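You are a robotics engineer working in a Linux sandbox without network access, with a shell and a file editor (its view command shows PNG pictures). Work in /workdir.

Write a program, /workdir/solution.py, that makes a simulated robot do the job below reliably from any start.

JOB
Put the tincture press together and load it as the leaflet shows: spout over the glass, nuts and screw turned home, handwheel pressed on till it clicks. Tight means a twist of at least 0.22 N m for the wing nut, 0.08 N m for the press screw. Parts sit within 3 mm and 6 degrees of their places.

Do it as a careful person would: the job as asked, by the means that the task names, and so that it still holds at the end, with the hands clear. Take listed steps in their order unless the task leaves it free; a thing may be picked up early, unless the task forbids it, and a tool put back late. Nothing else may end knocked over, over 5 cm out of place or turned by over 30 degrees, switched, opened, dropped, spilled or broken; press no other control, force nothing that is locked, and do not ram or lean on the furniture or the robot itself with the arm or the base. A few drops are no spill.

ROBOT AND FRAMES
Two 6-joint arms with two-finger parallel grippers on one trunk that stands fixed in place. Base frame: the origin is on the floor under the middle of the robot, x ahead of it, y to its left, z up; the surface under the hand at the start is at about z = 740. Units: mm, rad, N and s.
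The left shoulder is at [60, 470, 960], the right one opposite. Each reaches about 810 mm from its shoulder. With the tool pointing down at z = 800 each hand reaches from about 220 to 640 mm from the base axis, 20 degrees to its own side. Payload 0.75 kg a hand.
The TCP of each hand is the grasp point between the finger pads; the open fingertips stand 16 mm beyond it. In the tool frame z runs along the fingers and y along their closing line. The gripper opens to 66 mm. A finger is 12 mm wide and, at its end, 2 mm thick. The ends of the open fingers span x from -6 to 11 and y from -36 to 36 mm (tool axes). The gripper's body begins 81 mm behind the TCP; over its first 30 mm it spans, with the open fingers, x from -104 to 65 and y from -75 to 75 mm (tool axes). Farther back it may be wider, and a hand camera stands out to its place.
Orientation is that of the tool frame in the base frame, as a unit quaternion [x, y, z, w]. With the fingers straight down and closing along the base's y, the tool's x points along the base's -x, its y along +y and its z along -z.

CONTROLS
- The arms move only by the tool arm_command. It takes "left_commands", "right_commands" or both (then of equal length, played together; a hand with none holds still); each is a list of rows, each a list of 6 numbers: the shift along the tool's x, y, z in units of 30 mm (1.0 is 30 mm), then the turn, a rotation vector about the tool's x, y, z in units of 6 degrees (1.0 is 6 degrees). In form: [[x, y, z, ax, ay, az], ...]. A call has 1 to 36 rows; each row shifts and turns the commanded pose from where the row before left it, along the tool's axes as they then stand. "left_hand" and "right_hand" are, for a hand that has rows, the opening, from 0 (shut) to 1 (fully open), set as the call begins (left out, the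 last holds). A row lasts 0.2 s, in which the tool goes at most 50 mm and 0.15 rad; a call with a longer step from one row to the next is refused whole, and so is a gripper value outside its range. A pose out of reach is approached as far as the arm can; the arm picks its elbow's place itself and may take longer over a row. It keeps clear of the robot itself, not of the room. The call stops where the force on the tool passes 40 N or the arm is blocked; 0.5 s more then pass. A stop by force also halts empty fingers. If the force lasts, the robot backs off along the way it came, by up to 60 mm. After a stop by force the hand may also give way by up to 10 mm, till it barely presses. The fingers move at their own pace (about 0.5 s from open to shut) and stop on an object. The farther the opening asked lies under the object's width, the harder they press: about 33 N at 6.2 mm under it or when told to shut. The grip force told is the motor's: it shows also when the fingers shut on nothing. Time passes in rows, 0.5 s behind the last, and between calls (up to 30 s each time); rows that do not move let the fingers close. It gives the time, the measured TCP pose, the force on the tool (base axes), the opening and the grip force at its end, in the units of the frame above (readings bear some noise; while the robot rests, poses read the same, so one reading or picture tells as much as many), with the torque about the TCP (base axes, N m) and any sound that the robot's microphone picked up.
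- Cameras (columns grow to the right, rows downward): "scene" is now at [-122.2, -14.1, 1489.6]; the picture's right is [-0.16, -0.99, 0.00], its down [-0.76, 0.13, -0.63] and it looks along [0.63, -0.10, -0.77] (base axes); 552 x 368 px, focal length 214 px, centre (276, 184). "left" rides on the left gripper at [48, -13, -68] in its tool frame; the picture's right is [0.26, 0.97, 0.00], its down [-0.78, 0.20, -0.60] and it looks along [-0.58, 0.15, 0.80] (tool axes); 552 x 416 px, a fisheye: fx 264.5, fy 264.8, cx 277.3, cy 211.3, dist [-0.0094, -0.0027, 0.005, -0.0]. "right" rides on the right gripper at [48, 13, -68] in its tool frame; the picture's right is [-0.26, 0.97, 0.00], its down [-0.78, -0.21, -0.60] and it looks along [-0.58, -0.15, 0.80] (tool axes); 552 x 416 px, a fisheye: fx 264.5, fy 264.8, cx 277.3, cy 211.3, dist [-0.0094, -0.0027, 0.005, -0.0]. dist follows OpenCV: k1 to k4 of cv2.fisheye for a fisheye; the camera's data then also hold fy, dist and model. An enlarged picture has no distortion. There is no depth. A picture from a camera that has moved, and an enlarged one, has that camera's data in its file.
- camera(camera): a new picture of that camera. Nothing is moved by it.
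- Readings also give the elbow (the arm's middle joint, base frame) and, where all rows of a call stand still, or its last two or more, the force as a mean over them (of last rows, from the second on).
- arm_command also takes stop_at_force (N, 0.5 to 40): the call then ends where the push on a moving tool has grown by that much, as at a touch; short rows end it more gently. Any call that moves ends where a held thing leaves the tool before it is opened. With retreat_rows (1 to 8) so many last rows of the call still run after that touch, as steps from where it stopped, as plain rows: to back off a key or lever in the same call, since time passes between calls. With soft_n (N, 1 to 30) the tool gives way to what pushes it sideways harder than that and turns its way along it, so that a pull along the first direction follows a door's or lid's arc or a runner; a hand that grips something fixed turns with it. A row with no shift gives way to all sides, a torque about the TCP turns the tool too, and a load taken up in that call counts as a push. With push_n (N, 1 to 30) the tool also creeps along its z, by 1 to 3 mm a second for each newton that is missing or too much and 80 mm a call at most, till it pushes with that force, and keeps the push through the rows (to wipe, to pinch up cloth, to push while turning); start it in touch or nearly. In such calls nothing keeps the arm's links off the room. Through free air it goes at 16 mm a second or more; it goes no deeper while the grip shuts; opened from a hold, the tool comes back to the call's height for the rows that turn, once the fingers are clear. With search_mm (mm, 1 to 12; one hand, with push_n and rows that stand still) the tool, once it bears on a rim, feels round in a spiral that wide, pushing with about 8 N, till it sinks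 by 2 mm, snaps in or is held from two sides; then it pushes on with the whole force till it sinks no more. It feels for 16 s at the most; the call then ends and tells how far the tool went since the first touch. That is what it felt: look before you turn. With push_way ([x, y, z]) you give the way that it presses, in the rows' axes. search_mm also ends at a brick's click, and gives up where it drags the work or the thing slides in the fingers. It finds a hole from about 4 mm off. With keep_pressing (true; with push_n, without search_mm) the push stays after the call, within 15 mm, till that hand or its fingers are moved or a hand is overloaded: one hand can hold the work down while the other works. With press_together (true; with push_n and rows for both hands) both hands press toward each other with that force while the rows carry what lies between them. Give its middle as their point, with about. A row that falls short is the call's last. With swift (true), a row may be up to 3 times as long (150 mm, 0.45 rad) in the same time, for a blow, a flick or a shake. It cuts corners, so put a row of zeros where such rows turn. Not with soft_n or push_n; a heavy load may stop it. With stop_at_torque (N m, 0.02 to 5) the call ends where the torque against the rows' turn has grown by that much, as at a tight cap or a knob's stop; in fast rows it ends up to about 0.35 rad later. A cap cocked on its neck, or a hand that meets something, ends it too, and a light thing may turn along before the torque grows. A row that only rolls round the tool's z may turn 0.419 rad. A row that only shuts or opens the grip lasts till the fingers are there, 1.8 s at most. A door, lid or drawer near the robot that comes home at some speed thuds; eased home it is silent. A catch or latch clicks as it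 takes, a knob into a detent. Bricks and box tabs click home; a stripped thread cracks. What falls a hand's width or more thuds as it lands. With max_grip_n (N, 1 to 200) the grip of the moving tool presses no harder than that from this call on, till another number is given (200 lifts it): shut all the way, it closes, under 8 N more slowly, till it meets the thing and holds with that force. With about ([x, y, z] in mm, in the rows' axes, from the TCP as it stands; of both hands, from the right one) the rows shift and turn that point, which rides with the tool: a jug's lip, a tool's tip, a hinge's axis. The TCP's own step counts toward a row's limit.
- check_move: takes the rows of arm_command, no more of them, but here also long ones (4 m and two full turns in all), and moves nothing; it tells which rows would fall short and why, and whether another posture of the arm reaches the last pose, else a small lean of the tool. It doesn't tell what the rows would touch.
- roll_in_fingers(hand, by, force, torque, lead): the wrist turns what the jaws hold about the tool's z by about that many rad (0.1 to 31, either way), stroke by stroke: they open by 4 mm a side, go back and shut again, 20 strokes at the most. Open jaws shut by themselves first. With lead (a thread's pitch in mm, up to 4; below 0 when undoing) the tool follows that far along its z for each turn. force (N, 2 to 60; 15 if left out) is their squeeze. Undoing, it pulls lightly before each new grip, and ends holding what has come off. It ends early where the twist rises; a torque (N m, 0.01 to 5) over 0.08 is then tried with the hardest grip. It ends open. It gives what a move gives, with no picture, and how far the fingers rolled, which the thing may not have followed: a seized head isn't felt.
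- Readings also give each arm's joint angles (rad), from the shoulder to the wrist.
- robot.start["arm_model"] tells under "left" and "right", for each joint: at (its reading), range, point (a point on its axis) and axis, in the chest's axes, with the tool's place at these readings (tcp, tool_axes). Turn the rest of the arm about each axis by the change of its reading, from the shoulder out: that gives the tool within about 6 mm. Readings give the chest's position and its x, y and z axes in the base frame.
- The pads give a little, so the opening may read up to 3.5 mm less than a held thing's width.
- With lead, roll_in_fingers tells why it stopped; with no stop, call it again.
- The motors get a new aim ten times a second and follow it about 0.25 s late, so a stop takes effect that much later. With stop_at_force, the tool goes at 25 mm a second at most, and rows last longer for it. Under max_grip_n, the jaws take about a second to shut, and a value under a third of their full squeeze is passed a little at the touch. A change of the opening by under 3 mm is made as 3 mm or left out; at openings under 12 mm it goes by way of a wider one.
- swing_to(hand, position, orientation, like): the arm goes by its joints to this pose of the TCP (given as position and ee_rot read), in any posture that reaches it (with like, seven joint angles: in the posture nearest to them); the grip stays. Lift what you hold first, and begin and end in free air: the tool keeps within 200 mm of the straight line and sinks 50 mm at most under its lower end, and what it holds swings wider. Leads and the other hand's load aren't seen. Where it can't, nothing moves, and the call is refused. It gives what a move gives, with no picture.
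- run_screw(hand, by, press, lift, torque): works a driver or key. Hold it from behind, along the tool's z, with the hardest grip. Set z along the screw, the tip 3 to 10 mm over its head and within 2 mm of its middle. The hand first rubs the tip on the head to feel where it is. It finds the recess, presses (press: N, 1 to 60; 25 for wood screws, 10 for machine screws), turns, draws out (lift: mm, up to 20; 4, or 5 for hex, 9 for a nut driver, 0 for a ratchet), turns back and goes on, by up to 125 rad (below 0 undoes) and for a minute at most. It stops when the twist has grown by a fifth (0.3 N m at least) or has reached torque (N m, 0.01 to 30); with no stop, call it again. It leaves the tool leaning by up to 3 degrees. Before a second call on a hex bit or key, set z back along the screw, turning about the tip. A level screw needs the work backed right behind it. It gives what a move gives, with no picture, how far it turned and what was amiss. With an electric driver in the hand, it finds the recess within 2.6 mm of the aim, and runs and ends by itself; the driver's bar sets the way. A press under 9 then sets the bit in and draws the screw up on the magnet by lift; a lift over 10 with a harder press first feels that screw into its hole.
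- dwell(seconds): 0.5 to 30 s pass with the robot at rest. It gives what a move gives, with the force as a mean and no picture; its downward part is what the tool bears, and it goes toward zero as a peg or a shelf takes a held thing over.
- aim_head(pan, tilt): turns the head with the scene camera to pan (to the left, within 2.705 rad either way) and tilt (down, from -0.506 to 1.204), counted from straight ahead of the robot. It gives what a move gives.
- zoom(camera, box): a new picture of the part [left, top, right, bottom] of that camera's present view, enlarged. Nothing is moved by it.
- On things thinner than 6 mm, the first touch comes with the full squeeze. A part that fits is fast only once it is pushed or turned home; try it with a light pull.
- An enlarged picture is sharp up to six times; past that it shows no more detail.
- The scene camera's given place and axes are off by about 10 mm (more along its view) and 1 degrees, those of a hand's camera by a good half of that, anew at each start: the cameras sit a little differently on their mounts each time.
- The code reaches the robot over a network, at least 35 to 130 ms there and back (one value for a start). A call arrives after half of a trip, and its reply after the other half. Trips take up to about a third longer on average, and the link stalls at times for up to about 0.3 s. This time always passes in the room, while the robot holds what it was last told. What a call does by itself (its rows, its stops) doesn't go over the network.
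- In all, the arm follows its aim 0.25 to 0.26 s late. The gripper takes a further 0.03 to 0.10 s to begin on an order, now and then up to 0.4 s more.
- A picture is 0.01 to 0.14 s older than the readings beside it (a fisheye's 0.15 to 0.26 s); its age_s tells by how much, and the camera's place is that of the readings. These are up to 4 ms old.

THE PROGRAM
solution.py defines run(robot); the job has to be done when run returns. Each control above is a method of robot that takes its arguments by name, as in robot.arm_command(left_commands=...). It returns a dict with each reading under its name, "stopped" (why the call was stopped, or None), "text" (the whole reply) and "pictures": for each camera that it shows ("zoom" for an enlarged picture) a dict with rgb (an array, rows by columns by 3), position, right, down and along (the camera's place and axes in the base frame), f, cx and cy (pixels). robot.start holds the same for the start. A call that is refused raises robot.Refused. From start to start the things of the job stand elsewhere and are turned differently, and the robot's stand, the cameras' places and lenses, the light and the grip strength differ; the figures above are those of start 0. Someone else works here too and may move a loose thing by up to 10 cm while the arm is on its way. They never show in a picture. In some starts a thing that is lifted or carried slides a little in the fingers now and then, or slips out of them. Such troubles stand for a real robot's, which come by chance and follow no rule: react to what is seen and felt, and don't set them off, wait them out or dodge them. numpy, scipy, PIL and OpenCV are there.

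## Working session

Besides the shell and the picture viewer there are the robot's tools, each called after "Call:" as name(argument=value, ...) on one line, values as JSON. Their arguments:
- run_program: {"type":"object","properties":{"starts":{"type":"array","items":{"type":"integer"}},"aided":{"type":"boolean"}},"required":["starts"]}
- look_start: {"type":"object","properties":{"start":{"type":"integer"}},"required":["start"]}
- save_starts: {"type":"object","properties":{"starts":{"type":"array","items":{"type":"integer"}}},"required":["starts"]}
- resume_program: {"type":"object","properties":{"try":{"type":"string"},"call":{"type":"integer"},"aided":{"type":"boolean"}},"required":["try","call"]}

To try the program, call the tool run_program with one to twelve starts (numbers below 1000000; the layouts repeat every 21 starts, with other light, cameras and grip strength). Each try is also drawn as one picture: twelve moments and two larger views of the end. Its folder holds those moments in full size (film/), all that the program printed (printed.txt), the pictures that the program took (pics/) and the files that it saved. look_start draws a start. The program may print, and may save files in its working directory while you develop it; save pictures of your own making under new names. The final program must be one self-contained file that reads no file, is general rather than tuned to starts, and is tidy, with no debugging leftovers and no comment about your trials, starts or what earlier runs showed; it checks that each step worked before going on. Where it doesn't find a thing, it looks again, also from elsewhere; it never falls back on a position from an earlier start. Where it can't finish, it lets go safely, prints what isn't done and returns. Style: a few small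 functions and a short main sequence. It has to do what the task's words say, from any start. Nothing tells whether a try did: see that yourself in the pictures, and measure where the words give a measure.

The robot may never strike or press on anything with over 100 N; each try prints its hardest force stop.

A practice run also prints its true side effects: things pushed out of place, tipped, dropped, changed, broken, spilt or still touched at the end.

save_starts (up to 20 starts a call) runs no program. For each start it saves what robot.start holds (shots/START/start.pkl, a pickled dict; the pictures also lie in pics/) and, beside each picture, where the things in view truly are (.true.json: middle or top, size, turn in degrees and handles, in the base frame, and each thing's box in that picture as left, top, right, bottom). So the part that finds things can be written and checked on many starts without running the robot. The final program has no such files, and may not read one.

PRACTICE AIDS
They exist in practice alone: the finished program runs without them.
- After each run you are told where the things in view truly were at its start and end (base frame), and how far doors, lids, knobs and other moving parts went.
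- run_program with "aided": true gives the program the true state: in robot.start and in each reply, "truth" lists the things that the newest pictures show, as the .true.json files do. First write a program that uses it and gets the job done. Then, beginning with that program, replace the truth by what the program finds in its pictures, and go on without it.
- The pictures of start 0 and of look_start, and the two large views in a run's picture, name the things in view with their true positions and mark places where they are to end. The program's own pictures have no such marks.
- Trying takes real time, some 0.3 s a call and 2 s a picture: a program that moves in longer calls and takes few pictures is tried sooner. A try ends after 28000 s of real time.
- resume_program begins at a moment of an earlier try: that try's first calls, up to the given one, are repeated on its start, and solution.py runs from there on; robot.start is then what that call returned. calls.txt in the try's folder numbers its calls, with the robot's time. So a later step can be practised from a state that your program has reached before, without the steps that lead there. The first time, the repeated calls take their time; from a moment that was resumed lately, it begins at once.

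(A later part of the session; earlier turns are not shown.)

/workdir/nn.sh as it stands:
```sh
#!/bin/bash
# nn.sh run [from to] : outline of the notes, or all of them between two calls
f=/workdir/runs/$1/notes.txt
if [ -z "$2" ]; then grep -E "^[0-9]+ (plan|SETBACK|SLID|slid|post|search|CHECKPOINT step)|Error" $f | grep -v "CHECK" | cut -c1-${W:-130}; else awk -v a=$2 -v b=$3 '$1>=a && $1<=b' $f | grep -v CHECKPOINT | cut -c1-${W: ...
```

Call:
run_program(starts=[14,0,2,5,8,13])

```text
start 14: the program ran to its end; ended at 1933 s after 678 calls; force stops 0; side effects: none; picture: runs/031_start14/film.png
truly, at the start (base frame, mm): tincture press base middle [447.0, 294.0, 844.0], turned -3.0 degrees; dram glass middle [274.0, 582.0, 762.0], turned 78.0 degrees; spouted drip pan middle [410.0, 493.0, 749.0], turned -85.0 degrees; grooved drain disc middle [290.0, 491.0, 745.0], turned 83.0 degrees; perforated sleeve middle [406.0, 671.0, 772.0], turned 128.0 degrees; muslin herb bundle middle [532.0, 534.0, 760.0], turned 94.0 degrees; black press plate middle [318.0, 24.0, 757.0], turned -85.0 degrees; green crossbar middle [543.0, 149.0, 751.0], turned 12.0 degrees; wing nut middle [479.0, -48.0, 748.0], turned 93.0 degrees; wing nut middle [431.0, -104.0, 748.0], turned 100.0 degrees; press screw middle [526.0, 35.0, 803.0], turned -89.0 degrees; red handwheel middle [266.0, 129.0, 750.0], turned 139.0 degrees; press screw holder middle [526.0, 35.0, 760.0], turned -89.0 degrees
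truly, at the end (base frame, mm): tincture press base middle [446.0, 294.0, 844.0], turned -4.0 degrees; dram glass middle [442.0, 235.0, 770.0], turned -92.0 degrees; spouted drip pan middle [447.0, 302.0, 805.0], turned -4.0 degrees; grooved drain disc middle [447.0, 320.0, 805.0], turned 66.0 degrees; perforated sleeve middle [447.0, 319.0, 832.0], turned 51.0 degrees; black press plate middle [446.0, 320.0, 867.0], turned -164.0 degrees; green crossbar middle [447.0, 320.0, 926.0], turned -4.0 degrees; wing nut middle [523.0, 315.0, 942.0], turned 141.0 degrees; wing nut middle [373.0, 324.0, 942.0], turned 62.0 degrees; press screw middle [447.0, 320.0, 934.0], turned 57.0 degrees; red handwheel middle [447.0, 320.0, 990.0], turned -33.0 degrees
real 2397 2 setbacks

start 0: the program did not end by itself; ended at 127 s after 43 calls; force stops 0; side effects: none; picture: runs/031_start0/film.png
truly, at the start (base frame, mm): tincture press base middle [608.0, -79.0, 844.0], turned 93.0 degrees; dram glass middle [322.0, 360.0, 762.0], turned 3.0 degrees; spouted drip pan middle [405.0, 95.0, 749.0], turned 114.0 degrees; grooved drain disc middle [266.0, 125.0, 745.0], turned -76.0 degrees; perforated sleeve middle [325.0, 261.0, 772.0], turned -2.0 degrees; muslin herb bundle middle [412.0, 358.0, 760.0], turned -26.0 degrees; black press plate middle [373.0, -337.0, 757.0], turned -75.0 degrees; green crossbar middle [332.0, -155.0, 751.0], turned 94.0 degrees; wing nut middle [377.0, -9.0, 748.0], turned -178.0 degrees; wing nut middle [438.0, -98.0, 748.0], turned -107.0 degrees; press screw middle [468.0, -268.0, 803.0], turned -73.0 degrees; red handwheel middle [234.0, -338.0, 750.0], turned -23.0 degrees; press screw holder middle [468.0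, -268.0, 760.0], turned -73.0 degrees
truly, at the end (base frame, mm): tincture press base middle [608.0, -79.0, 844.0], turned 93.0 degrees; dram glass middle [322.0, 360.0, 762.0], turned 3.0 degrees; spouted drip pan middle [405.0, 95.0, 749.0], turned 114.0 degrees; grooved drain disc middle [266.0, 125.0, 745.0], turned -76.0 degrees; perforated sleeve middle [325.0, 261.0, 772.0], turned -2.0 degrees; muslin herb bundle middle [412.0, 358.0, 760.0], turned -26.0 degrees; black press plate middle [373.0, -337.0, 757.0], turned -75.0 degrees; green crossbar middle [332.0, -155.0, 751.0], turned 94.0 degrees; wing nut middle [377.0, -9.0, 748.0], turned -178.0 degrees; wing nut middle [438.0, -98.0, 748.0], turned -107.0 degrees; press screw middle [468.0, -268.0, 803.0], turned -73.0 degrees; red handwheel middle [234.0, -338.0, 750.0], turned -23.0 degrees; press screw holder middle [468.0, -268.0, 760.0], turned -73.0 degrees

start 2: the program ran to its end; ended at 1478 s after 543 calls; force stops 0; side effects: none; picture: runs/031_start2/film.png
truly, at the start (base frame, mm): tincture press base middle [590.0, 25.0, 844.0], turned 105.0 degrees; dram glass middle [354.0, 24.0, 762.0], turned 57.0 degrees; spouted drip pan middle [617.0, 290.0, 749.0], turned -11.0 degrees; grooved drain disc middle [340.0, 332.0, 745.0], turned 64.0 degrees; perforated sleeve middle [432.0, 286.0, 772.0], turned -83.0 degrees; muslin herb bundle middle [395.0, 426.0, 760.0], turned -117.0 degrees; black press plate middle [405.0, 191.0, 757.0], turned -80.0 degrees; green crossbar middle [390.0, -330.0, 751.0], turned -150.0 degrees; wing nut middle [293.0, -157.0, 748.0], turned -3.0 degrees; wing nut middle [347.0, -123.0, 748.0], turned -81.0 degrees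; press screw middle [596.0, -152.0, 803.0], turned -124.0 degrees; red handwheel middle [435.0, -216.0, 750.0], turned 68.0 degrees; press screw holder middle [596.0, -153.0, 760.0], turned -124.0 degrees; tincture press leaflet middle [826.0, 326.0, 873.0], turned -89.0 degrees
truly, at the end (base frame, mm): tincture press base middle [287.0, 62.0, 843.0], turned -177.0 degrees; dram glass middle [285.0, 120.0, 769.0], turned 44.0 degrees; spouted drip pan middle [288.0, 53.0, 804.0], turned -179.0 degrees; perforated sleeve middle [288.0, 37.0, 831.0], turned 23.0 degrees; muslin herb bundle middle [394.0, 192.0, 760.0], turned 15.0 degrees; black press plate middle [288.0, 38.0, 826.0], turned 23.0 degrees; green crossbar middle [390.0, -330.0, 751.0], turned -150.0 degrees; wing nut middle [293.0, -157.0, 748.0], turned -3.0 degrees; wing nut middle [347.0, -123.0, 748.0], turned -81.0 degrees; press screw middle [596.0, -152.0, 803.0], turned -124.0 degrees; red handwheel middle [435.0, -216.0, 750.0], turned 68.0 degrees; press screw holder middle [596.0, -153.0, 760.0], turned -124.0 degrees
<run_path>.Setback: the plate cannot be found
real 1863 7 setbacks

start 5: the program did not end by itself; ended at 141 s after 45 calls; force stops 0; side effects: none; picture: runs/031_start5/film.png
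truly, at the start (base frame, mm): tincture press base middle [492.0, -82.0, 844.0], turned -77.0 degrees; dram glass middle [316.0, 395.0, 762.0], turned 29.0 degrees; spouted drip pan middle [337.0, 113.0, 749.0], turned -80.0 degrees; grooved drain disc middle [275.0, 274.0, 745.0], turned 174.0 degrees; perforated sleeve middle [480.0, 206.0, 772.0], turned -7.0 degrees; muslin herb bundle middle [364.0, 243.0, 760.0], turned 175.0 degrees; black press plate middle [286.0, -30.0, 757.0], turned 11.0 degrees; green crossbar middle [323.0, -304.0, 751.0], turned 84.0 degrees; wing nut middle [310.0, -127.0, 748.0], turned 33.0 degrees; wing nut middle [297.0, -501.0, 748.0], turned 45.0 degrees; press screw middle [595.0, -303.0, 803.0], turned -126.0 degrees; red handwheel middle [250.0, -351.0, 750.0], turned -93.0 degrees; press screw holder middle [595.0, -303.0, 760.0], turned -126.0 degrees
truly, at the end (base frame, mm): tincture press base middle [492.0, -82.0, 844.0], turned -77.0 degrees; dram glass middle [316.0, 395.0, 762.0], turned 29.0 degrees; spouted drip pan middle [337.0, 113.0, 749.0], turned -80.0 degrees; grooved drain disc middle [275.0, 274.0, 745.0], turned 174.0 degrees; perforated sleeve middle [480.0, 206.0, 772.0], turned -7.0 degrees; muslin herb bundle middle [364.0, 243.0, 760.0], turned 175.0 degrees; black press plate middle [286.0, -30.0, 757.0], turned 11.0 degrees; green crossbar middle [323.0, -304.0, 751.0], turned 84.0 degrees; wing nut middle [310.0, -127.0, 748.0], turned 33.0 degrees; wing nut middle [297.0, -501.0, 748.0], turned 45.0 degrees; press screw middle [595.0, -303.0, 803.0], turned -126.0 degrees; red handwheel middle [250.0, -351.0, 750.0], turned -93.0 degrees

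start 8: the program ran to its end; ended at 2298 s after 823 calls; force stops 0; side effects: none; picture: runs/031_start8/film.png
truly, at the start (base frame, mm): tincture press base middle [604.0, 2.0, 844.0], turned 101.0 degrees; dram glass middle [375.0, 311.0, 762.0], turned -168.0 degrees; spouted drip pan middle [548.0, 227.0, 749.0], turned -96.0 degrees; grooved drain disc middle [437.0, 455.0, 745.0], turned 33.0 degrees; perforated sleeve middle [336.0, 218.0, 772.0], turned 114.0 degrees; muslin herb bundle middle [331.0, -37.0, 760.0], turned 160.0 degrees; black press plate middle [389.0, -186.0, 757.0], turned 155.0 degrees; green crossbar middle [664.0, -267.0, 751.0], turned 80.0 degrees; wing nut middle [454.0, 13.0, 748.0], turned 88.0 degrees; wing nut middle [420.0, -379.0, 748.0], turned 46.0 degrees; press screw middle [575.0, -289.0, 803.0], turned -122.0 degrees; red handwheel middle [281.0, -243.0, 750.0], turned -55.0 degrees; press screw holder middle [575.0, -289.0, 760.0], turned -122.0 degrees
truly, at the end (base frame, mm): tincture press base middle [330.0, -59.0, 845.0], turned 127.0 degrees; dram glass middle [378.0, -25.0, 771.0], turned -54.0 degrees; spouted drip pan middle [324.0, -64.0, 805.0], turned 124.0 degrees; grooved drain disc middle [309.0, -74.0, 805.0], turned -83.0 degrees; perforated sleeve middle [307.0, -75.0, 832.0], turned 164.0 degrees; black press plate middle [306.0, -76.0, 867.0], turned -153.0 degrees; green crossbar middle [307.0, -75.0, 926.0], turned 127.0 degrees; wing nut middle [352.0, -135.0, 943.0], turned 173.0 degrees; wing nut middle [262.0, -14.0, 940.0], turned -166.0 degrees; press screw middle [306.0, -75.0, 934.0], turned -129.0 degrees; red handwheel middle [305.0, -75.0, 990.0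], turned 141.0 degrees
real 2610 2 setbacks

start 13: the program ran to its end; ended at 2555 s after 876 calls; force stops 0; side effects: none; picture: runs/031_start13/film.png
truly, at the start (base frame, mm): tincture press base middle [483.0, 137.0, 844.0], turned -100.0 degrees; dram glass middle [469.0, 499.0, 762.0], turned -10.0 degrees; spouted drip pan middle [612.0, 412.0, 749.0], turned -40.0 degrees; grooved drain disc middle [328.0, 272.0, 745.0], turned -14.0 degrees; perforated sleeve middle [401.0, 398.0, 772.0], turned -161.0 degrees; muslin herb bundle middle [445.0, 303.0, 760.0], turned -157.0 degrees; black press plate middle [419.0, -231.0, 757.0], turned -18.0 degrees; green crossbar middle [645.0, 116.0, 751.0], turned -91.0 degrees; wing nut middle [388.0, -33.0, 748.0], turned -151.0 degrees; wing nut middle [529.0, -9.0, 748.0], turned -17.0 degrees; press screw middle [567.0, -89.0, 803.0], turned -72.0 degrees; red handwheel middle [452.0, -117.0, 750.0], turned -119.0 degrees; press screw holder middle [567.0, -89.0, 760.0], turned -72.0 degrees
truly, at the end (base frame, mm): tincture press base middle [352.0, 112.0, 844.0], turned -174.0 degrees; dram glass middle [346.0, 169.0, 770.0], turned -14.0 degrees; spouted drip pan middle [355.0, 104.0, 805.0], turned -175.0 degrees; grooved drain disc middle [356.0, 86.0, 805.0], turned -27.0 degrees; perforated sleeve middle [271.0, 76.0, 834.0], turned -84.0 degrees; muslin herb bundle middle [353.0, 86.0, 830.0], turned -40.0 degrees; black press plate middle [358.0, 84.0, 867.0], turned 109.0 degrees; green crossbar middle [356.0, 86.0, 926.0], turned -174.0 degrees; wing nut middle [281.0, 78.0, 942.0], turned -109.0 degrees; wing nut middle [430.0, 94.0, 942.0], turned 42.0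 degrees; press screw middle [356.0, 86.0, 934.0], turned -99.0 degrees; red handwheel middle [356.0, 86.0, 990.0], turned -9.0 degrees
real 2788 5 setbacks
```

```bash
cd /workdir; tail -3 runs/031_start0/printed.txt; python3 -c "
from PIL import Image; import glob
print({Image.open(f).size for f in glob.glob('runs/031_start0/pics/*.png')})"; for s in 14 2 8 13; do echo == $s; grep -E "^[0-9]+ (SETBACK|SLID|slid|search|plan (holder|wing))" runs/031_start$s/notes.txt | cut -c1-120; done
```

```text
{(552, 416), (552, 552), (552, 368)}
== 14
259 search [-1.   0.1  0.7] [12.4 -0.9  2.9] , tilt: [0.543, 0.887]
265 plan wing nut right [ 414.1 -105.7]  [386.8 -16.1 748.5] cost 1+0+70 tilt 0.00
285 plan wing nut left [390.2 -16.7]  [314.  24. 740.] cost 10+9+26 tilt 0.85
298 SETBACK the wing nut has slid in the hand [None, None]
313 plan wing nut left [356.7 -14.4] goal [367.5 326.1 938.7] cost 3+1+0 tilt 0.00
413 plan wing nut right [461.5 -47.7]  [373.4 -90.7 748.5] cost 11+1+70 tilt 0.00
432 plan wing nut left [369.9 -90.9]  [322.  40. 740.] cost 8+10+26 tilt 0.70
444 SETBACK the wing nut has slid in the hand [None, None]
459 plan wing nut left [376.7 -88.2] goal [517.  316.  939.7] cost 8+6+0 tilt 0.40
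480 search [ 0.5 -0.3  5.2] [12.  -4.9  4.6] , tilt: [0.543, 0.887]
== 2
71 slide 234+12 right [-308.4  122.6] [359.   49.8] turn -92 short [-13.4] holder [ 29.8  44.   82.3 127.9 127.8]
122 slid 13.9 [-2.8 -2.   1.6] [0. 0. 0.] stopped in row 6 (right hand): the arm was blocked; the commanded pose is now 
132 SLID [162.7 -86.1   0.5   0.2  -0.2 -93.9] [160.4]
132 slide 227+9 left [-331.9  -38.3] [294.5  11.9] turn 81 short [-7.8] holder [ 25.6  48.   85.  118.1 164.4]
161 slid 12.2 [-2.2  4.4 -1.5] [0. 0. 0.] stopped in row 5 (left hand): the arm was blocked; the commanded pose is now t
170 SLID [  -1.5   48.    -0.6    1.4   -0.3 -177.2] [-6.4]
322 SETBACK the bundle is not where it was [None, None]
358 SETBACK the plate is not where it was [None, None]
402 SETBACK the plate cannot be found [None, None]
445 SETBACK the plate cannot be found [None, None]
457 SETBACK the plate is not where it was [None, None]
495 SETBACK the plate cannot be found [None, None]
538 SETBACK the plate cannot be found [None, None]
== 8
71 slide 177+9 left [-322.8 -130. ] [315.3 -34.1] turn 78 short [-15.2] holder [138.1  98.8  92.4 112.3 143.9]
88 plan wing nut left [442.8  14.1]  [299.3  11.3 748.5] cost 6+3+44 tilt 0.25
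108 plan wing nut left [300.5   9.1] goal [298. 154. 740.] cost 8+11+0 tilt 0.70
148 slid 13.7 [-2.6  2.4  1.4] [0. 0. 0.] stopped in row 6 (left hand): the arm was blocked; the commanded pose is now t
157 SLID [-113.2  -41.5   -1.1   -0.2    0.3   -3.2] [86.6]
157 slide 93+10 right [-142.1 -114.1] [346.8 -61.4] turn -57 short [-23.4] holder [158.2 120.3 173.4 191.6 169.7]
198 slid 13.7 [-17.1   2.9   1. ] [-31.5  26.3   0.2] None
208 SLID [ 7.7 11.5 -1.1 -1.3  0.5  8. ] [-27.9]
283 SETBACK the pan did not go into its place [None, None]
365 SETBACK the sleeve did not go into its place [None, None]
446 plan holder [-31.2  18. ] 6.988520795075918 inf
457 slid 20.8 [11.6  3.3 -2. ] [ 1.6 -1.8 -1. ] None
498 search [-0.2 -0.8  0. ] [-1.1 -0.5  0. ] , tilt: [0.024, 0.824]
504 plan wing nut left [298.4 153.5] goal [ 352.7 -135.6  940.2] cost 9+19+0 tilt 0.59
598 plan wing nut right [ 411.3 -372.8]  [ 388.  -268.   743.5] cost 17+16+40 tilt 0.50
616 plan wing nut right [ 384.2 -271.3] goal [261.  -16.6 937.7] cost 0+2+0 tilt 0.00
804 search [-0.8 -0.4  1. ] [-0.2  0.2  1.6] , tilt: [0.024, 0.824]
== 13
104 SETBACK the bundle cannot be found [None, None]
111 slide 275+14 right [-172.5  -40.9] [366.3  84.8] turn -46 short [-6.1] holder [ 70.3  56.3 100.2 123.5 130.2]
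111 plan holder [-18.  -31.2] 29.591866324529484 inf
123 slid 20.8 [ 8.6  8.2 -2.1] [-1.2  1.3 -1.9] None
128 plan wing nut right [529.5   3.5]  [ 366.4 -142.1  748.5] cost 25+7+45 tilt 0.50
147 plan wing nut right [ 363.2 -147.3] goal [ 352. -144.  740.] cost 8+10+0 tilt 0.70
165 plan wing nut right [388.6 -40.5]  [361.  -33.2 748.5] cost 0+0+45 tilt 0.00
185 plan wing nut left [363.4 -28.8] goal [588. 274. 740.] cost 10+10+0 tilt 0.85
197 SETBACK the wing nut has slid in the hand [None, None]
210 slide 244+14 right [-172.5  -40.9] [366.3  84.8] turn -46 short [-6.1] holder [103.3  74.7 104.4 134.2 146. ]
210 plan wing nut left [368.1 -51.9] goal [508. 364. 740.] cost 7+5+0 tilt 0.40
257 slid 13.5 [ 8.2 13.9 -7.1] [13.  -3.8 -0.2] None
268 SLID [-3.9  9.3  0.3 -0.   0.  -6. ] [5.5]
268 slide 166+7 left [-42.   60.3] [352.6 112.8] turn -24 short [-11.6] holder [134.9 140.6 140.6 133.7 123.9]
281 slid 13.8 [  2.7 -16.   -7.2] [-13.6 -10.1  -0.1] None
292 SLID [ 6.1  0.3 -0.  -0.   0.   1.4] [-16.3]
431 SETBACK the bundle is not where it was [None, None]
464 SETBACK the bundle cannot be found [None, None]
494 SETBACK the bundle cannot be found [None, None]
580 plan wing nut left [ 351.5 -146.3] goal [424.   94.2 937.8] cost 12+8+0 tilt 0.60
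601 search [ 2.5 -0.2 11.9] [-0.5  0.4 -1.1] , tilt: [0.365, 0.766]
663 plan wing nut left [507.4 363.1] goal [275.6  78.8 939.4] cost 0+1+0 tilt 0.01
765 search [-0.7 -1.  13.4] [ 6.6 17.2  7.2] , tilt: [0.365, 0.766]
```

```bash
cd /workdir; W=110 ./nn.sh 031_start2 110 122 | grep -E "pull|post|slid"; W=110 ./nn.sh 031_start2 140 161 | grep -E "pull|post|slid" | awk 'NR%2'; W=110 ./nn.sh 031_start8 136 148 | grep -E "pull|post|slid";  W=110 ./nn.sh 031_start8 180 198 | grep -E "pull|post|slid" | awk 'NR%2'; echo; W=120 ./nn.sh 031_start14 286 305 | grep -E "hand|at|SETB";  W=120 ./nn.sh 031_start14 433 450 | grep -E "hand|at|SETB"; W=120 ./nn.sh 031_start13 186 202 | grep -E "hand|at|SETB"; echo; W=130 ./nn.sh 031_start2 300 358 | grep -v "^[0-9]* plan"
```

```text
118 post 13.6
118 pull 0.0 off -0.0 [-0.3 -0.4 -1.3] [-2.5 -3.2  3.4]
119 pull 5.0 off 7.0 [ 14.9 -13.5  -1.9] [18.2 11.5 -5. ]
120 pull 10.0 off 11.0 [ 28.5 -31.1  -1.4] [18.8  4.5 -4.8]
121 pull 12.0 off 13.0 [ 44.  -50.8  -1.2] [  0.2 -15.6   0.3]
122 slid 13.9 [-2.8 -2.   1.6] [0. 0. 0.] stopped in row 6 (right hand): the arm was blocked; the commanded po
140 post 13.6
141 pull 14.0 off -6.0 [10.2  6.9 -2.4] [ 19.5 -12.5  -5. ]
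143 pull 39.0 off -12.0 [29.8 32.  -1.4] [15.1  0.6 -3.2]
145 pull 80.0 off -0.0 [36.1 43.4 -1.3] [12.5  2.8 -8.4]
147 pull 138.0 off 13.0 [28.4 16.4 -0.8] [17.8 -9.8 -7.2]
149 pull 181.0 off -4.0 [33.2 19.2  0.3] [18.9 -8.9 -8.2]
151 pull 228.0 off 3.0 [34.9 19.9  0.2] [17.4 -4.3 -5.1]
153 pull 271.0 off 1.0 [39.4 19.7 -0.1] [17.3 -0.6 -3.5]
155 pull 340.0 off 5.0 [19.3 11.2 -0.8] [ 5.7 -0.2 -1.3]
157 pull 348.0 off 7.0 [-6.9 -5.4 -1.2] [ -0.2 -11.   -4. ]
159 pull 348.0 off 3.0 [-34.6 -16.7  -0.9] [ -9.3 -13.8  -5.5]
161 slid 12.2 [-2.2  4.4 -1.5] [0. 0. 0.] stopped in row 5 (left hand): the arm was blocked; the commanded pos
136 pull 6.0 off -4.0 [15.5 10.5  2.6] [ 21.  -14.3  -5.2]
137 pull 13.0 off -9.0 [27.5 24.5  2.8] [20.9 -9.4 -4.4]
138 pull 21.0 off -11.0 [38.7 41.   3.2] [ 5.2 11.4 -0.4]
139 pull 27.0 off -12.0 [50.9 58.5  2.1] [-5.  25.2  2.8]
140 pull 63.0 off 7.0 [42.7 47.1  1.9] [-5.9 26.2  4.1]
141 pull 90.0 off 7.0 [42.5 39.1  0.9] [11.7 -0.9 -0.2]
142 pull 126.0 off 8.0 [34.6 26.8  1.5] [15.5 -7.7 -3.8]
143 pull 140.0 off 2.0 [44.3 28.8  1. ] [ 20.4 -10.   -4.3]
144 pull 157.0 off -2.0 [49.6 33.2  0.7] [19.9 -7.5 -4.8]
145 pull 190.0 off 4.0 [43.3 26.4  0.5] [ 7.8 14.1 -2.2]
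146 pull 204.0 off 1.0 [53.2 29.5  0.9] [17.5 -5.2 -5.4]
147 pull 225.0 off 1.0 [56.2 29.1  0.6] [12.3 14.3 -2.2]
148 slid 13.7 [-2.6  2.4  1.4] [0. 0. 0.] stopped in row 6 (left hand): the arm was blocked; the commanded pos
185 post 13.7
186 pull 18.0 off 19.0 [15.9 -9.3 -0.8] [18.3 10.4 -5.5]
188 pull 58.0 off 23.0 [ 51.2 -40.7   1.3] [22.7 -0.2 -3.3]
190 pull 107.0 off -14.0 [ 35.7 -23.3  -0.4] [18.5  4.  -5.3]
192 pull 160.0 off -18.0 [11.3 -1.7  1.3] [12.1  9.3 -8.1]
194 pull 186.0 off -11.0 [-10.3  12.5   0.5] [-6.3  4.6 -4. ]
196 pull 185.0 off -9.0 [-25.8  24.    0.1] [-13.3   7.8  -3.7]
198 pull 183.0 off -1.0 [-31.5  26.3   0.2] [-17.1   2.9   1. ]

295 at [ 0.8  1.4 -2.2 -0.2  0.2  0.3]
298 hand wing nut 0.74 0.68 gap 37.8 [ -0.7  -3.2   2.1 -12.4  -1.   13.5]
298 SETBACK the wing nut has slid in the hand [None, None]
300 hand wing nut 0.68 0.73 gap 37.8 [ -0.6  -3.3   2.1 -13.   -1.   13.5]
441 at [-0.2  0.9 -0.7  0.1  0.1 -0.4]
444 hand wing nut 0.91 0.93 gap 38.1 [ 1.2  1.6  0.2 13.   0.1 10.2]
444 SETBACK the wing nut has slid in the hand [None, None]
446 hand wing nut 0.93 0.95 gap 38.1 [ 1.2  1.7  0.1 13.7  0.  10.5]
194 at [-1.7  0.7 -0.1  0.1 -0.  -0.1]
197 hand wing nut 0.66 0.72 gap 38.1 [  1.2   2.4  -0.8  11.   -0.2 -12.4]
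197 SETBACK the wing nut has slid in the hand [None, None]
199 hand wing nut 0.67 0.69 gap 38.1 [  1.1   2.5  -0.3  11.3   0.2 -13.4]

302 hand bundle 0.61 0.71 gap 53.7 [11.8 -3.2 21.3 -1.6 -5.5 -2.5]
303 measure base left 0.78 [ 0.2 -0.1 -0.2  0.   0.  -0.1] 
303 off [ -5.    9.1 -18.9  -0.3  -2.6   2.4]
305 hand bundle 0.38 0.49 gap 53.7 [26.2 -6.2 27.3  2.  -0.1 -3.3]
306 measure base left 0.72 [-0.2 -0.1  0.3  0.  -0.  -0. ] 
306 off [-10.1  16.9  -3.3   4.3   4.9   1.1]
310 hand bundle 0.56 0.54 gap 53.7 [30.  -7.4 28.4  3.   1.  -4.3]
311 measure base left 0.78 [ 0.3 -0.1 -0.   0.  -0.1 -0.1] 
311 off [-3.5  4.5 -1.   0.7  1.4  1.3]
316 depth 48 [ 0.6  0.9 47.4] [ 0.3 -1.6  0.9]
317 depth 33.5 [ 2.6  1.2 33.2] [ 0.2 -0.3  0.9]
321 measure base left 0.87 [-0.3 -0.1  0.  -0.   0.1  0.1] 
322 measure bundle left 0.32 [-2.5  3.2 -0.9  0.  -0.   0. ] 
322 SETBACK the bundle is not where it was [None, None]
330 measure bundle right 0.73 [-5.2  3.1 -0.2 -0.  -0.  -0. ] 
330 measure bundle right 0.88 [-0.1  1.   0.2 -0.  -0.  -0. ] 
330 SITS bundle [6.7 0.  0.  0. ] 0.0
330 SITS plate [301.9 115.5   0.8   0. ] -115.5
334 measure plate left 0.84 [ 0.  -0.1  1.  -0.3  0.1  0. ] 
338 measure plate left 0.89 [-0.3  0.   0.2 -0.1  0.   0. ] 
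339 at [ 2.5  1.6  0.6  0.4  0.  -0.1]
342 hand plate 0.90 0.90 gap 22.1 [-2.3  0.6 -0.8 -0.3 -0.4 -0. ]
344 hand plate 0.92 0.93 gap 22.4 [-2.4  0.6  0.7 -0.1 -0.4 -0.1]
345 measure base left 0.78 [ 0.4  0.6  0.  -0.1 -0.1  0. ] 
345 off [ 6.8  3.  11.3 -0.3  0.  -0.3]
350 hand plate 0.95 0.95 gap 22.4 [-2.4  0.7  0.7 -0.  -0.3 -0.3]
351 measure base left 0.78 [-0.2 -0.1  0.3 -0.   0.  -0. ] 
351 off [ 1.1 -0.3 -0.7 -0.   0.   0.1]
352 depth 8 [1.  0.9 8. ] [-0.5 -1.2  1.6]
353 depth -2.5 [ 0.9  1.1 -3.1] [ 0.  -2.5  1.2]
357 measure base left 0.82 [-0.1 -0.1 -0.2  0.1  0.   0.2] 
358 measure plate left 0.28 [ 3.3 -7.9  1.3  0.5  0.4  0. ] 
358 SETBACK the plate is not where it was [None, None]
```

```bash
cd /workdir; ls; ls src dev; wc -l src/*; cat build.sh; cat src/1_geometry.py src/2_arm.py
```

```text
build.sh
dev
mont.py
nn.sh
pics
runs
shots
solution.py
src
start0
dev:
aid.py
all.py
allplans.sh
basefits.pkl
cal14.pkl
cal6.py
data.py
dims.py
e1.py
e2.py
e3.py
e4.py
e5.py
e6.py
e6b.py
e7.py
ed.py
fake.py
fing14.pkl
harness.py
kin.py
lg.py
lib0.py
m0.py
m1.py
m2.py
m3.py
m4.py
m5.py
m6.py
m7.py
note.py
poses7.pkl
pv.py
t1.py
t10.py
t11.py
t12.py
t13.py
t14.py
t15.py
t16.py
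t17.py
t18.py
t19.py
t2.py
t20.py
t21.py
t22.py
t23.py
t24.py
t25.py
t26.py
t27.py
t28.py
t29.py
t3.py
t30.py
t31.py
t32.py
t33.py
t34.py
t35.py
t4.py
t5.py
t6.py
t7.py
t8.py
t9.py
tell.py
vis.py
x1.py
x2.py
x3.py
x4.py
x5.py
x6.py
x7.py
x8.py

src:
1_geometry.py
2_arm.py
3_camera.py
4_shapes.py
5_vision.py
6_room.py
7_finding.py
8_bench.py
9_handling.py
9r_clearing.py
9s_base.py
9t_threads.py
9z_main.py
   79 src/1_geometry.py
  177 src/2_arm.py
   24 src/3_camera.py
  243 src/4_shapes.py
  147 src/5_vision.py
   87 src/6_room.py
   75 src/7_finding.py
  233 src/8_bench.py
  212 src/9_handling.py
   72 src/9r_clearing.py
  116 src/9s_base.py
   76 src/9t_threads.py
   68 src/9z_main.py
 1609 total
#!/bin/bash
# build.sh [dev files...] : joins the modules (and any development tail) into solution.py
cd /workdir; cat src/*.py > solution.py
if [ $# -gt 0 ]; then cat dev/harness.py >> solution.py; for f in "$@"; do cat dev/$f >> solution.py; done; fi
python3 -c "import solution" && wc -l solution.py
"""Assemble and load the tincture press with two camera-guided arms.

Lengths are in mm and angles in rad. Poses are 4 x 4 matrices, or stacks of them.
"""
from dataclasses import dataclass, field

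import cv2
import numpy as np
from numpy.linalg import inv, norm
from scipy.ndimage import gaussian_filter1d
from scipy.optimize import least_squares
from scipy.spatial import ConvexHull
from scipy.spatial.transform import Rotation

TABLE = 740.0
PI = np.pi
RANDOM = np.random.default_rng(0)


class Setback(Exception):
    """A step did not work; it may after another look."""


# ---------------------------------------------------------------- geometry

def pose(x=0, y=0, z=0, yaw=0, pitch=0, roll=0):
    """A shift followed by turns about z, y and x. Arrays give a stack of poses."""
    v = np.stack(np.broadcast_arrays(x, y, z, yaw, pitch, roll), -1).astype(float)
    T = np.zeros(v.shape[:-1] + (4, 4))
    turns = Rotation.from_euler("ZYX", v.reshape(-1, 6)[:, 3:]).as_matrix()
    T[..., :3, :3] = turns.reshape(v.shape[:-1] + (3, 3))
    T[..., :3, 3], T[..., 3, 3] = v[..., :3], 1
    return T


def twist(v):
    """The pose of a shift and a rotation vector."""
    v = np.asarray(v, float)
    T = np.zeros(v.shape[:-1] + (4, 4))
    T[..., :3, :3] = Rotation.from_rotvec(v[..., 3:]).as_matrix()
    T[..., :3, 3], T[..., 3, 3] = v[..., :3], 1
    return T


def untwist(T):
    return np.concatenate([T[..., :3, 3], Rotation.from_matrix(T[..., :3, :3]).as_rotvec()], -1)


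def place(T, points):
    """Points of shape (n, 3), taken through one pose or a stack of them."""
    return points @ np.swapaxes(T[..., :3, :3], -1, -2) + T[..., None, :3, 3]


def unit(v):
    return v / norm(v)


def mesh(*axes):
    """Every combination of the values, as one flat array for each axis."""
    return [a.ravel() for a in np.meshgrid(*axes, indexing="ij")]


def around(n):
    return np.arange(n) * 2 * PI / n


def heading(T):
    return np.arctan2(T[..., 1, 0], T[..., 0, 0])


def lean(T):
    return np.arccos(np.clip(T[..., 2, 2], -1, 1))


def apart(A, B):
    """How far two poses differ: their height counts half and their turn at a lever of 40 mm."""
    return norm(np.r_[(A - B)[:3, 3] * [1, 1, 0.5], untwist(inv(A) @ B)[3:] * 40])


# ---------------------------------------------------------------- arms

UPPER_ARM, CROOK, FOREARM, HAND, FINGERTIP, WIDEST = 305.86, 0.196, 300.0, 199.75, 16.0, 66.0
LOWEST_JOINTS = np.array([-2.2, -1.5, 0.5, -1.4, 0.4, -2.95])
HIGHEST_JOINTS = np.array([2.2, 1.21, 2.95, 1.4, 2.12, 2.95])


class Arm:
    """One arm with its camera. Joints and poses are true ones: the readings plus the calibration."""

    def __init__(self, robot, name):
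        self.robot, self.name, self.side = robot, name, 1 if name == "right" else -1
        self.shoulder = np.array([60, -470 * self.side, 960.0])
        self.offsets, self.mount_error = np.zeros(6), np.zeros(6)
        self.sag, self.heard_snap = np.zeros(6), False
        self.take(robot.start)
        self.restart()
        self.lens = Lens(robot.start["pictures"][name])
        self.mount = inv(self.forward(self.read)) @ self.lens.given

    def take(self, reply):
        self.read = np.array(reply[self.name + "_joint angles"])[[0, 1, 3, 4, 5, 6]]
        self.gap = reply[self.name + "_finger_gap"]
        self.force = np.array(reply[self.name + "_force"])
        self.torque = -np.array(reply[self.name + "_torque"]) @ self.forward(self.read)[:3, 2]
        self.heard_snap |= "snap" in reply["text"]
        self.reply = reply

    @property
    def joints(self):
        return self.read + self.offsets

    @property
    def tool(self):
        return self.forward(self.joints)

    @property
    def camera(self):
        """The camera's pose in the tool's frame."""
        return twist(self.mount_error) @ self.mount

    def elbow(self, q):
        return (pose(*self.shoulder, self.side * q[..., 0], q[..., 1] + CROOK)
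                @ pose(z=UPPER_ARM, pitch=q[..., 2] - CROOK))

    def forward(self, q):
        return (self.elbow(q) @ pose(z=FOREARM, yaw=self.side * q[..., 3], pitch=q[..., 4])
                @ pose(z=HAND, yaw=self.side * q[..., 5]))

    def inverse(self, T):
        wrist = T[..., :3, 3] - HAND * T[..., :3, 2] - self.shoulder
        far, waist = norm(wrist, axis=-1), np.arctan2(wrist[..., 1], wrist[..., 0])
        bend = np.arccos(np.clip((far**2 - UPPER_ARM**2 - FOREARM**2) / (2 * UPPER_ARM * FOREARM), -1, 0.962))
        upper = np.arccos(wrist[..., 2] / far) - np.arctan2(FOREARM * np.sin(bend), UPPER_ARM + FOREARM * np.cos(bend))
        M = np.swapaxes(pose(yaw=waist, pitch=upper + bend), -1, -2) @ T
        return np.stack([self.side * waist, upper - CROOK, bend + CROOK,
                         self.side * np.arctan2(M[..., 1, 2], M[..., 0, 2]), lean(M),
                         self.side * np.arctan2(M[..., 2, 1], -M[..., 2, 0])], -1)

    def allows(self, q, spare=0.0):
        read = q - self.offsets
        return np.all((read > LOWEST_JOINTS + spare) & (read < HIGHEST_JOINTS - spare), -1)

    def lag(self, q, way):
        """How far the readings rest from the aim after the joints came along the given way (+1 or -1)."""
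        play = np.array([5.5, 4 + 11 * np.sin(max(q[1] + CROOK, 0)), 9, 4, 4, 4]) / 1000
        return self.sag + [0, 0.003 + play[1], 0.012, 0, 0, 0] - play * way

    def restart(self):
        """Go on from where the arm is, after a move that ended on its own terms."""
        self.plan, self.way = self.read, np.zeros(6)
        self.aim = self.read - self.lag(self.read, 0)

    @property
    def planned(self):
        return self.forward(self.plan + self.offsets)

    def rows(self, path, step=15, turn=0.13):
        """Rows of [shift, turn] that lead gently through the joint angles and take up the joints' play."""
        path, aims = np.vstack([self.plan, path - self.offsets]), [self.aim]
        for here, there in zip(path, path[1:]):
            self.way = np.where(abs(there - here) > 4e-4, np.sign(there - here), self.way)
            aims += [here - self.lag(here, self.way), there - self.lag(there, self.way)]
        aims = resample(np.array(aims), np.arange(len(aims)), np.linspace(0, len(aims) - 1, 8 * len(aims) - 7))
        moves = steps(self.forward(aims))
        cost = np.r_[0, np.cumsum(np.maximum(norm(moves[:, :3], axis=1) / step, norm(moves[:, 3:], axis=1) / turn))]
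        ramp = np.arange(int(cost[-1] * 1.05) + 3)
        pace = np.minimum(np.minimum(ramp + 1, ramp[::-1] + 0.5), 2)
        aims = resample(aims, cost, np.r_[0, np.cumsum(pace)] / pace.sum() * cost[-1])
        self.plan, self.aim = path[-1], aims[-1]
        poses = self.forward(aims)
        poses[:, :3, 3] = poses[:, :3, 3].round(1)      # as the controller rounds each row
        return np.vstack([steps(poses), np.zeros(6)])

    def roll(self, angle, pace=0.4):
        """Rows that turn the last joint alone; clockwise, looking along the fingers, is positive."""
        count = int(abs(angle) / pace) + 1
        self.plan, self.aim = (q + [0, 0, 0, 0, 0, self.side * angle] for q in (self.plan, self.aim))
        return np.vstack([np.tile([0, 0, 0, 0, 0, angle / count], (count, 1)), np.zeros(6)])

    def send(self, rows, opening=None, **options):
        """Play the rows; whether they ran to their end."""
        scaled = (rows / np.repeat([30, np.radians(6)], 3)).tolist()
        if opening is not None:
            options[self.name + "_hand"] = float(np.clip(opening / WIDEST, 0, 1))
        for first in range(0, len(scaled), 36):
            self.take(self.robot.arm_command(**{self.name + "_commands": scaled[first:first + 36]}, **options))
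            if self.reply["stopped"] or "push_n" in options:
                self.restart()
                return not self.reply["stopped"]
        return True

    def fly(self, rows, learn, **options):
        """Play rows in free air and learn from where the soft joints come to rest."""
        if not self.send(rows, **options):
            raise Setback(f"the {self.name} arm was stopped: {self.reply['stopped']}")
        self.sag += learn * np.clip(self.read - self.plan, -0.025, 0.025)

    def glide(self, goal, step=15, **options):
        """Go along a straight line, into touch if need be."""
        here = self.planned
        move = untwist(inv(here) @ goal)
        count = int(max(norm(move[:3]) / 15, norm(move[3:]) / 0.15)) + 1
        path = self.inverse(here @ twist(np.outer(np.arange(1, count + 1) / count, move)))
        return self.send(self.rows(self.within_limits(path, self.plan), step), **options)

    def within_limits(self, path, first):
        path = np.unwrap(np.vstack([first, path]), axis=0)[1:]
        return np.clip(path, LOWEST_JOINTS + self.offsets, HIGHEST_JOINTS + self.offsets)

    def settle(self, goal, within=1.0):
        """Come down to a pose in free air, each joint from one side, until the readings agree with it."""
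        end, above = self.inverse(np.array([goal, pose(z=7) @ goal]))
        if not self.allows(end, -0.02) or abs(end - self.joints).max() > 1:
            raise Setback(f"the {self.name} arm is at the end of its reach")
        run_up = np.where(above > end, 1, -1) * np.clip(abs(above - end), 0.004, 0.06)
        for learn in (0.8, 0.5, 0.3, 0):
            self.fly(np.vstack([self.rows(end + run_up), self.rows(end)]), 0)
            if apart(self.tool, goal) < within:
                break
            self.sag += learn * np.clip(self.read - self.plan, -0.025, 0.025)

    def push(self, force, **options):
        """Press straight down with a force in N."""
        self.send(np.zeros((5, 6)), push_n=force, push_way=(-self.tool[2, :3]).tolist(), **options)

    def grip(self, opening, force=200):
        return self.send(np.zeros((3, 6)), opening, max_grip_n=force)

    def clear(self, lens, X, gap):
        """Which points of the camera's frame are in a picture and not behind a finger."""
        seen = lens.shows(lens.project(X)) & (X[:, 2] > 0.55 * norm(X, axis=1))
        for side, finger in zip((-1, 1), FINGERS):
            to_finger = pose(y=-side * gap / 2) @ self.camera
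            seen &= ~finger.hides(place(to_finger, X), to_finger[:3, 3], 1.0)
        return seen

    def look(self, shape=None, T=None):
        """A picture from the hand's camera, enlarged on a shape at T if that is small enough."""
        X = place(inv(self.tool @ self.camera) @ T, shape.cloud) if shape else np.zeros((0, 3))
        pixels = self.lens.project(X[self.clear(self.lens, X, self.gap)])
        half = max(np.ptp(pixels, axis=0).max() / 2 + 28, 50) if len(pixels) else np.inf
        if half > 150:
            return View(self, self.robot.camera(camera=self.name)["pictures"][self.name])
        middle = np.clip((pixels.min(0) + pixels.max(0)) / 2, half, self.lens.size - half)
        box = np.r_[middle - half, middle + half].tolist()
        return View(self, self.robot.zoom(camera=self.name, box=box)["pictures"]["zoom"])


def steps(poses):
    return untwist(inv(poses[:-1]) @ poses[1:])


def resample(path, marks, wanted):
    return np.stack([np.interp(wanted, marks, column) for column in path.T], -1)
```

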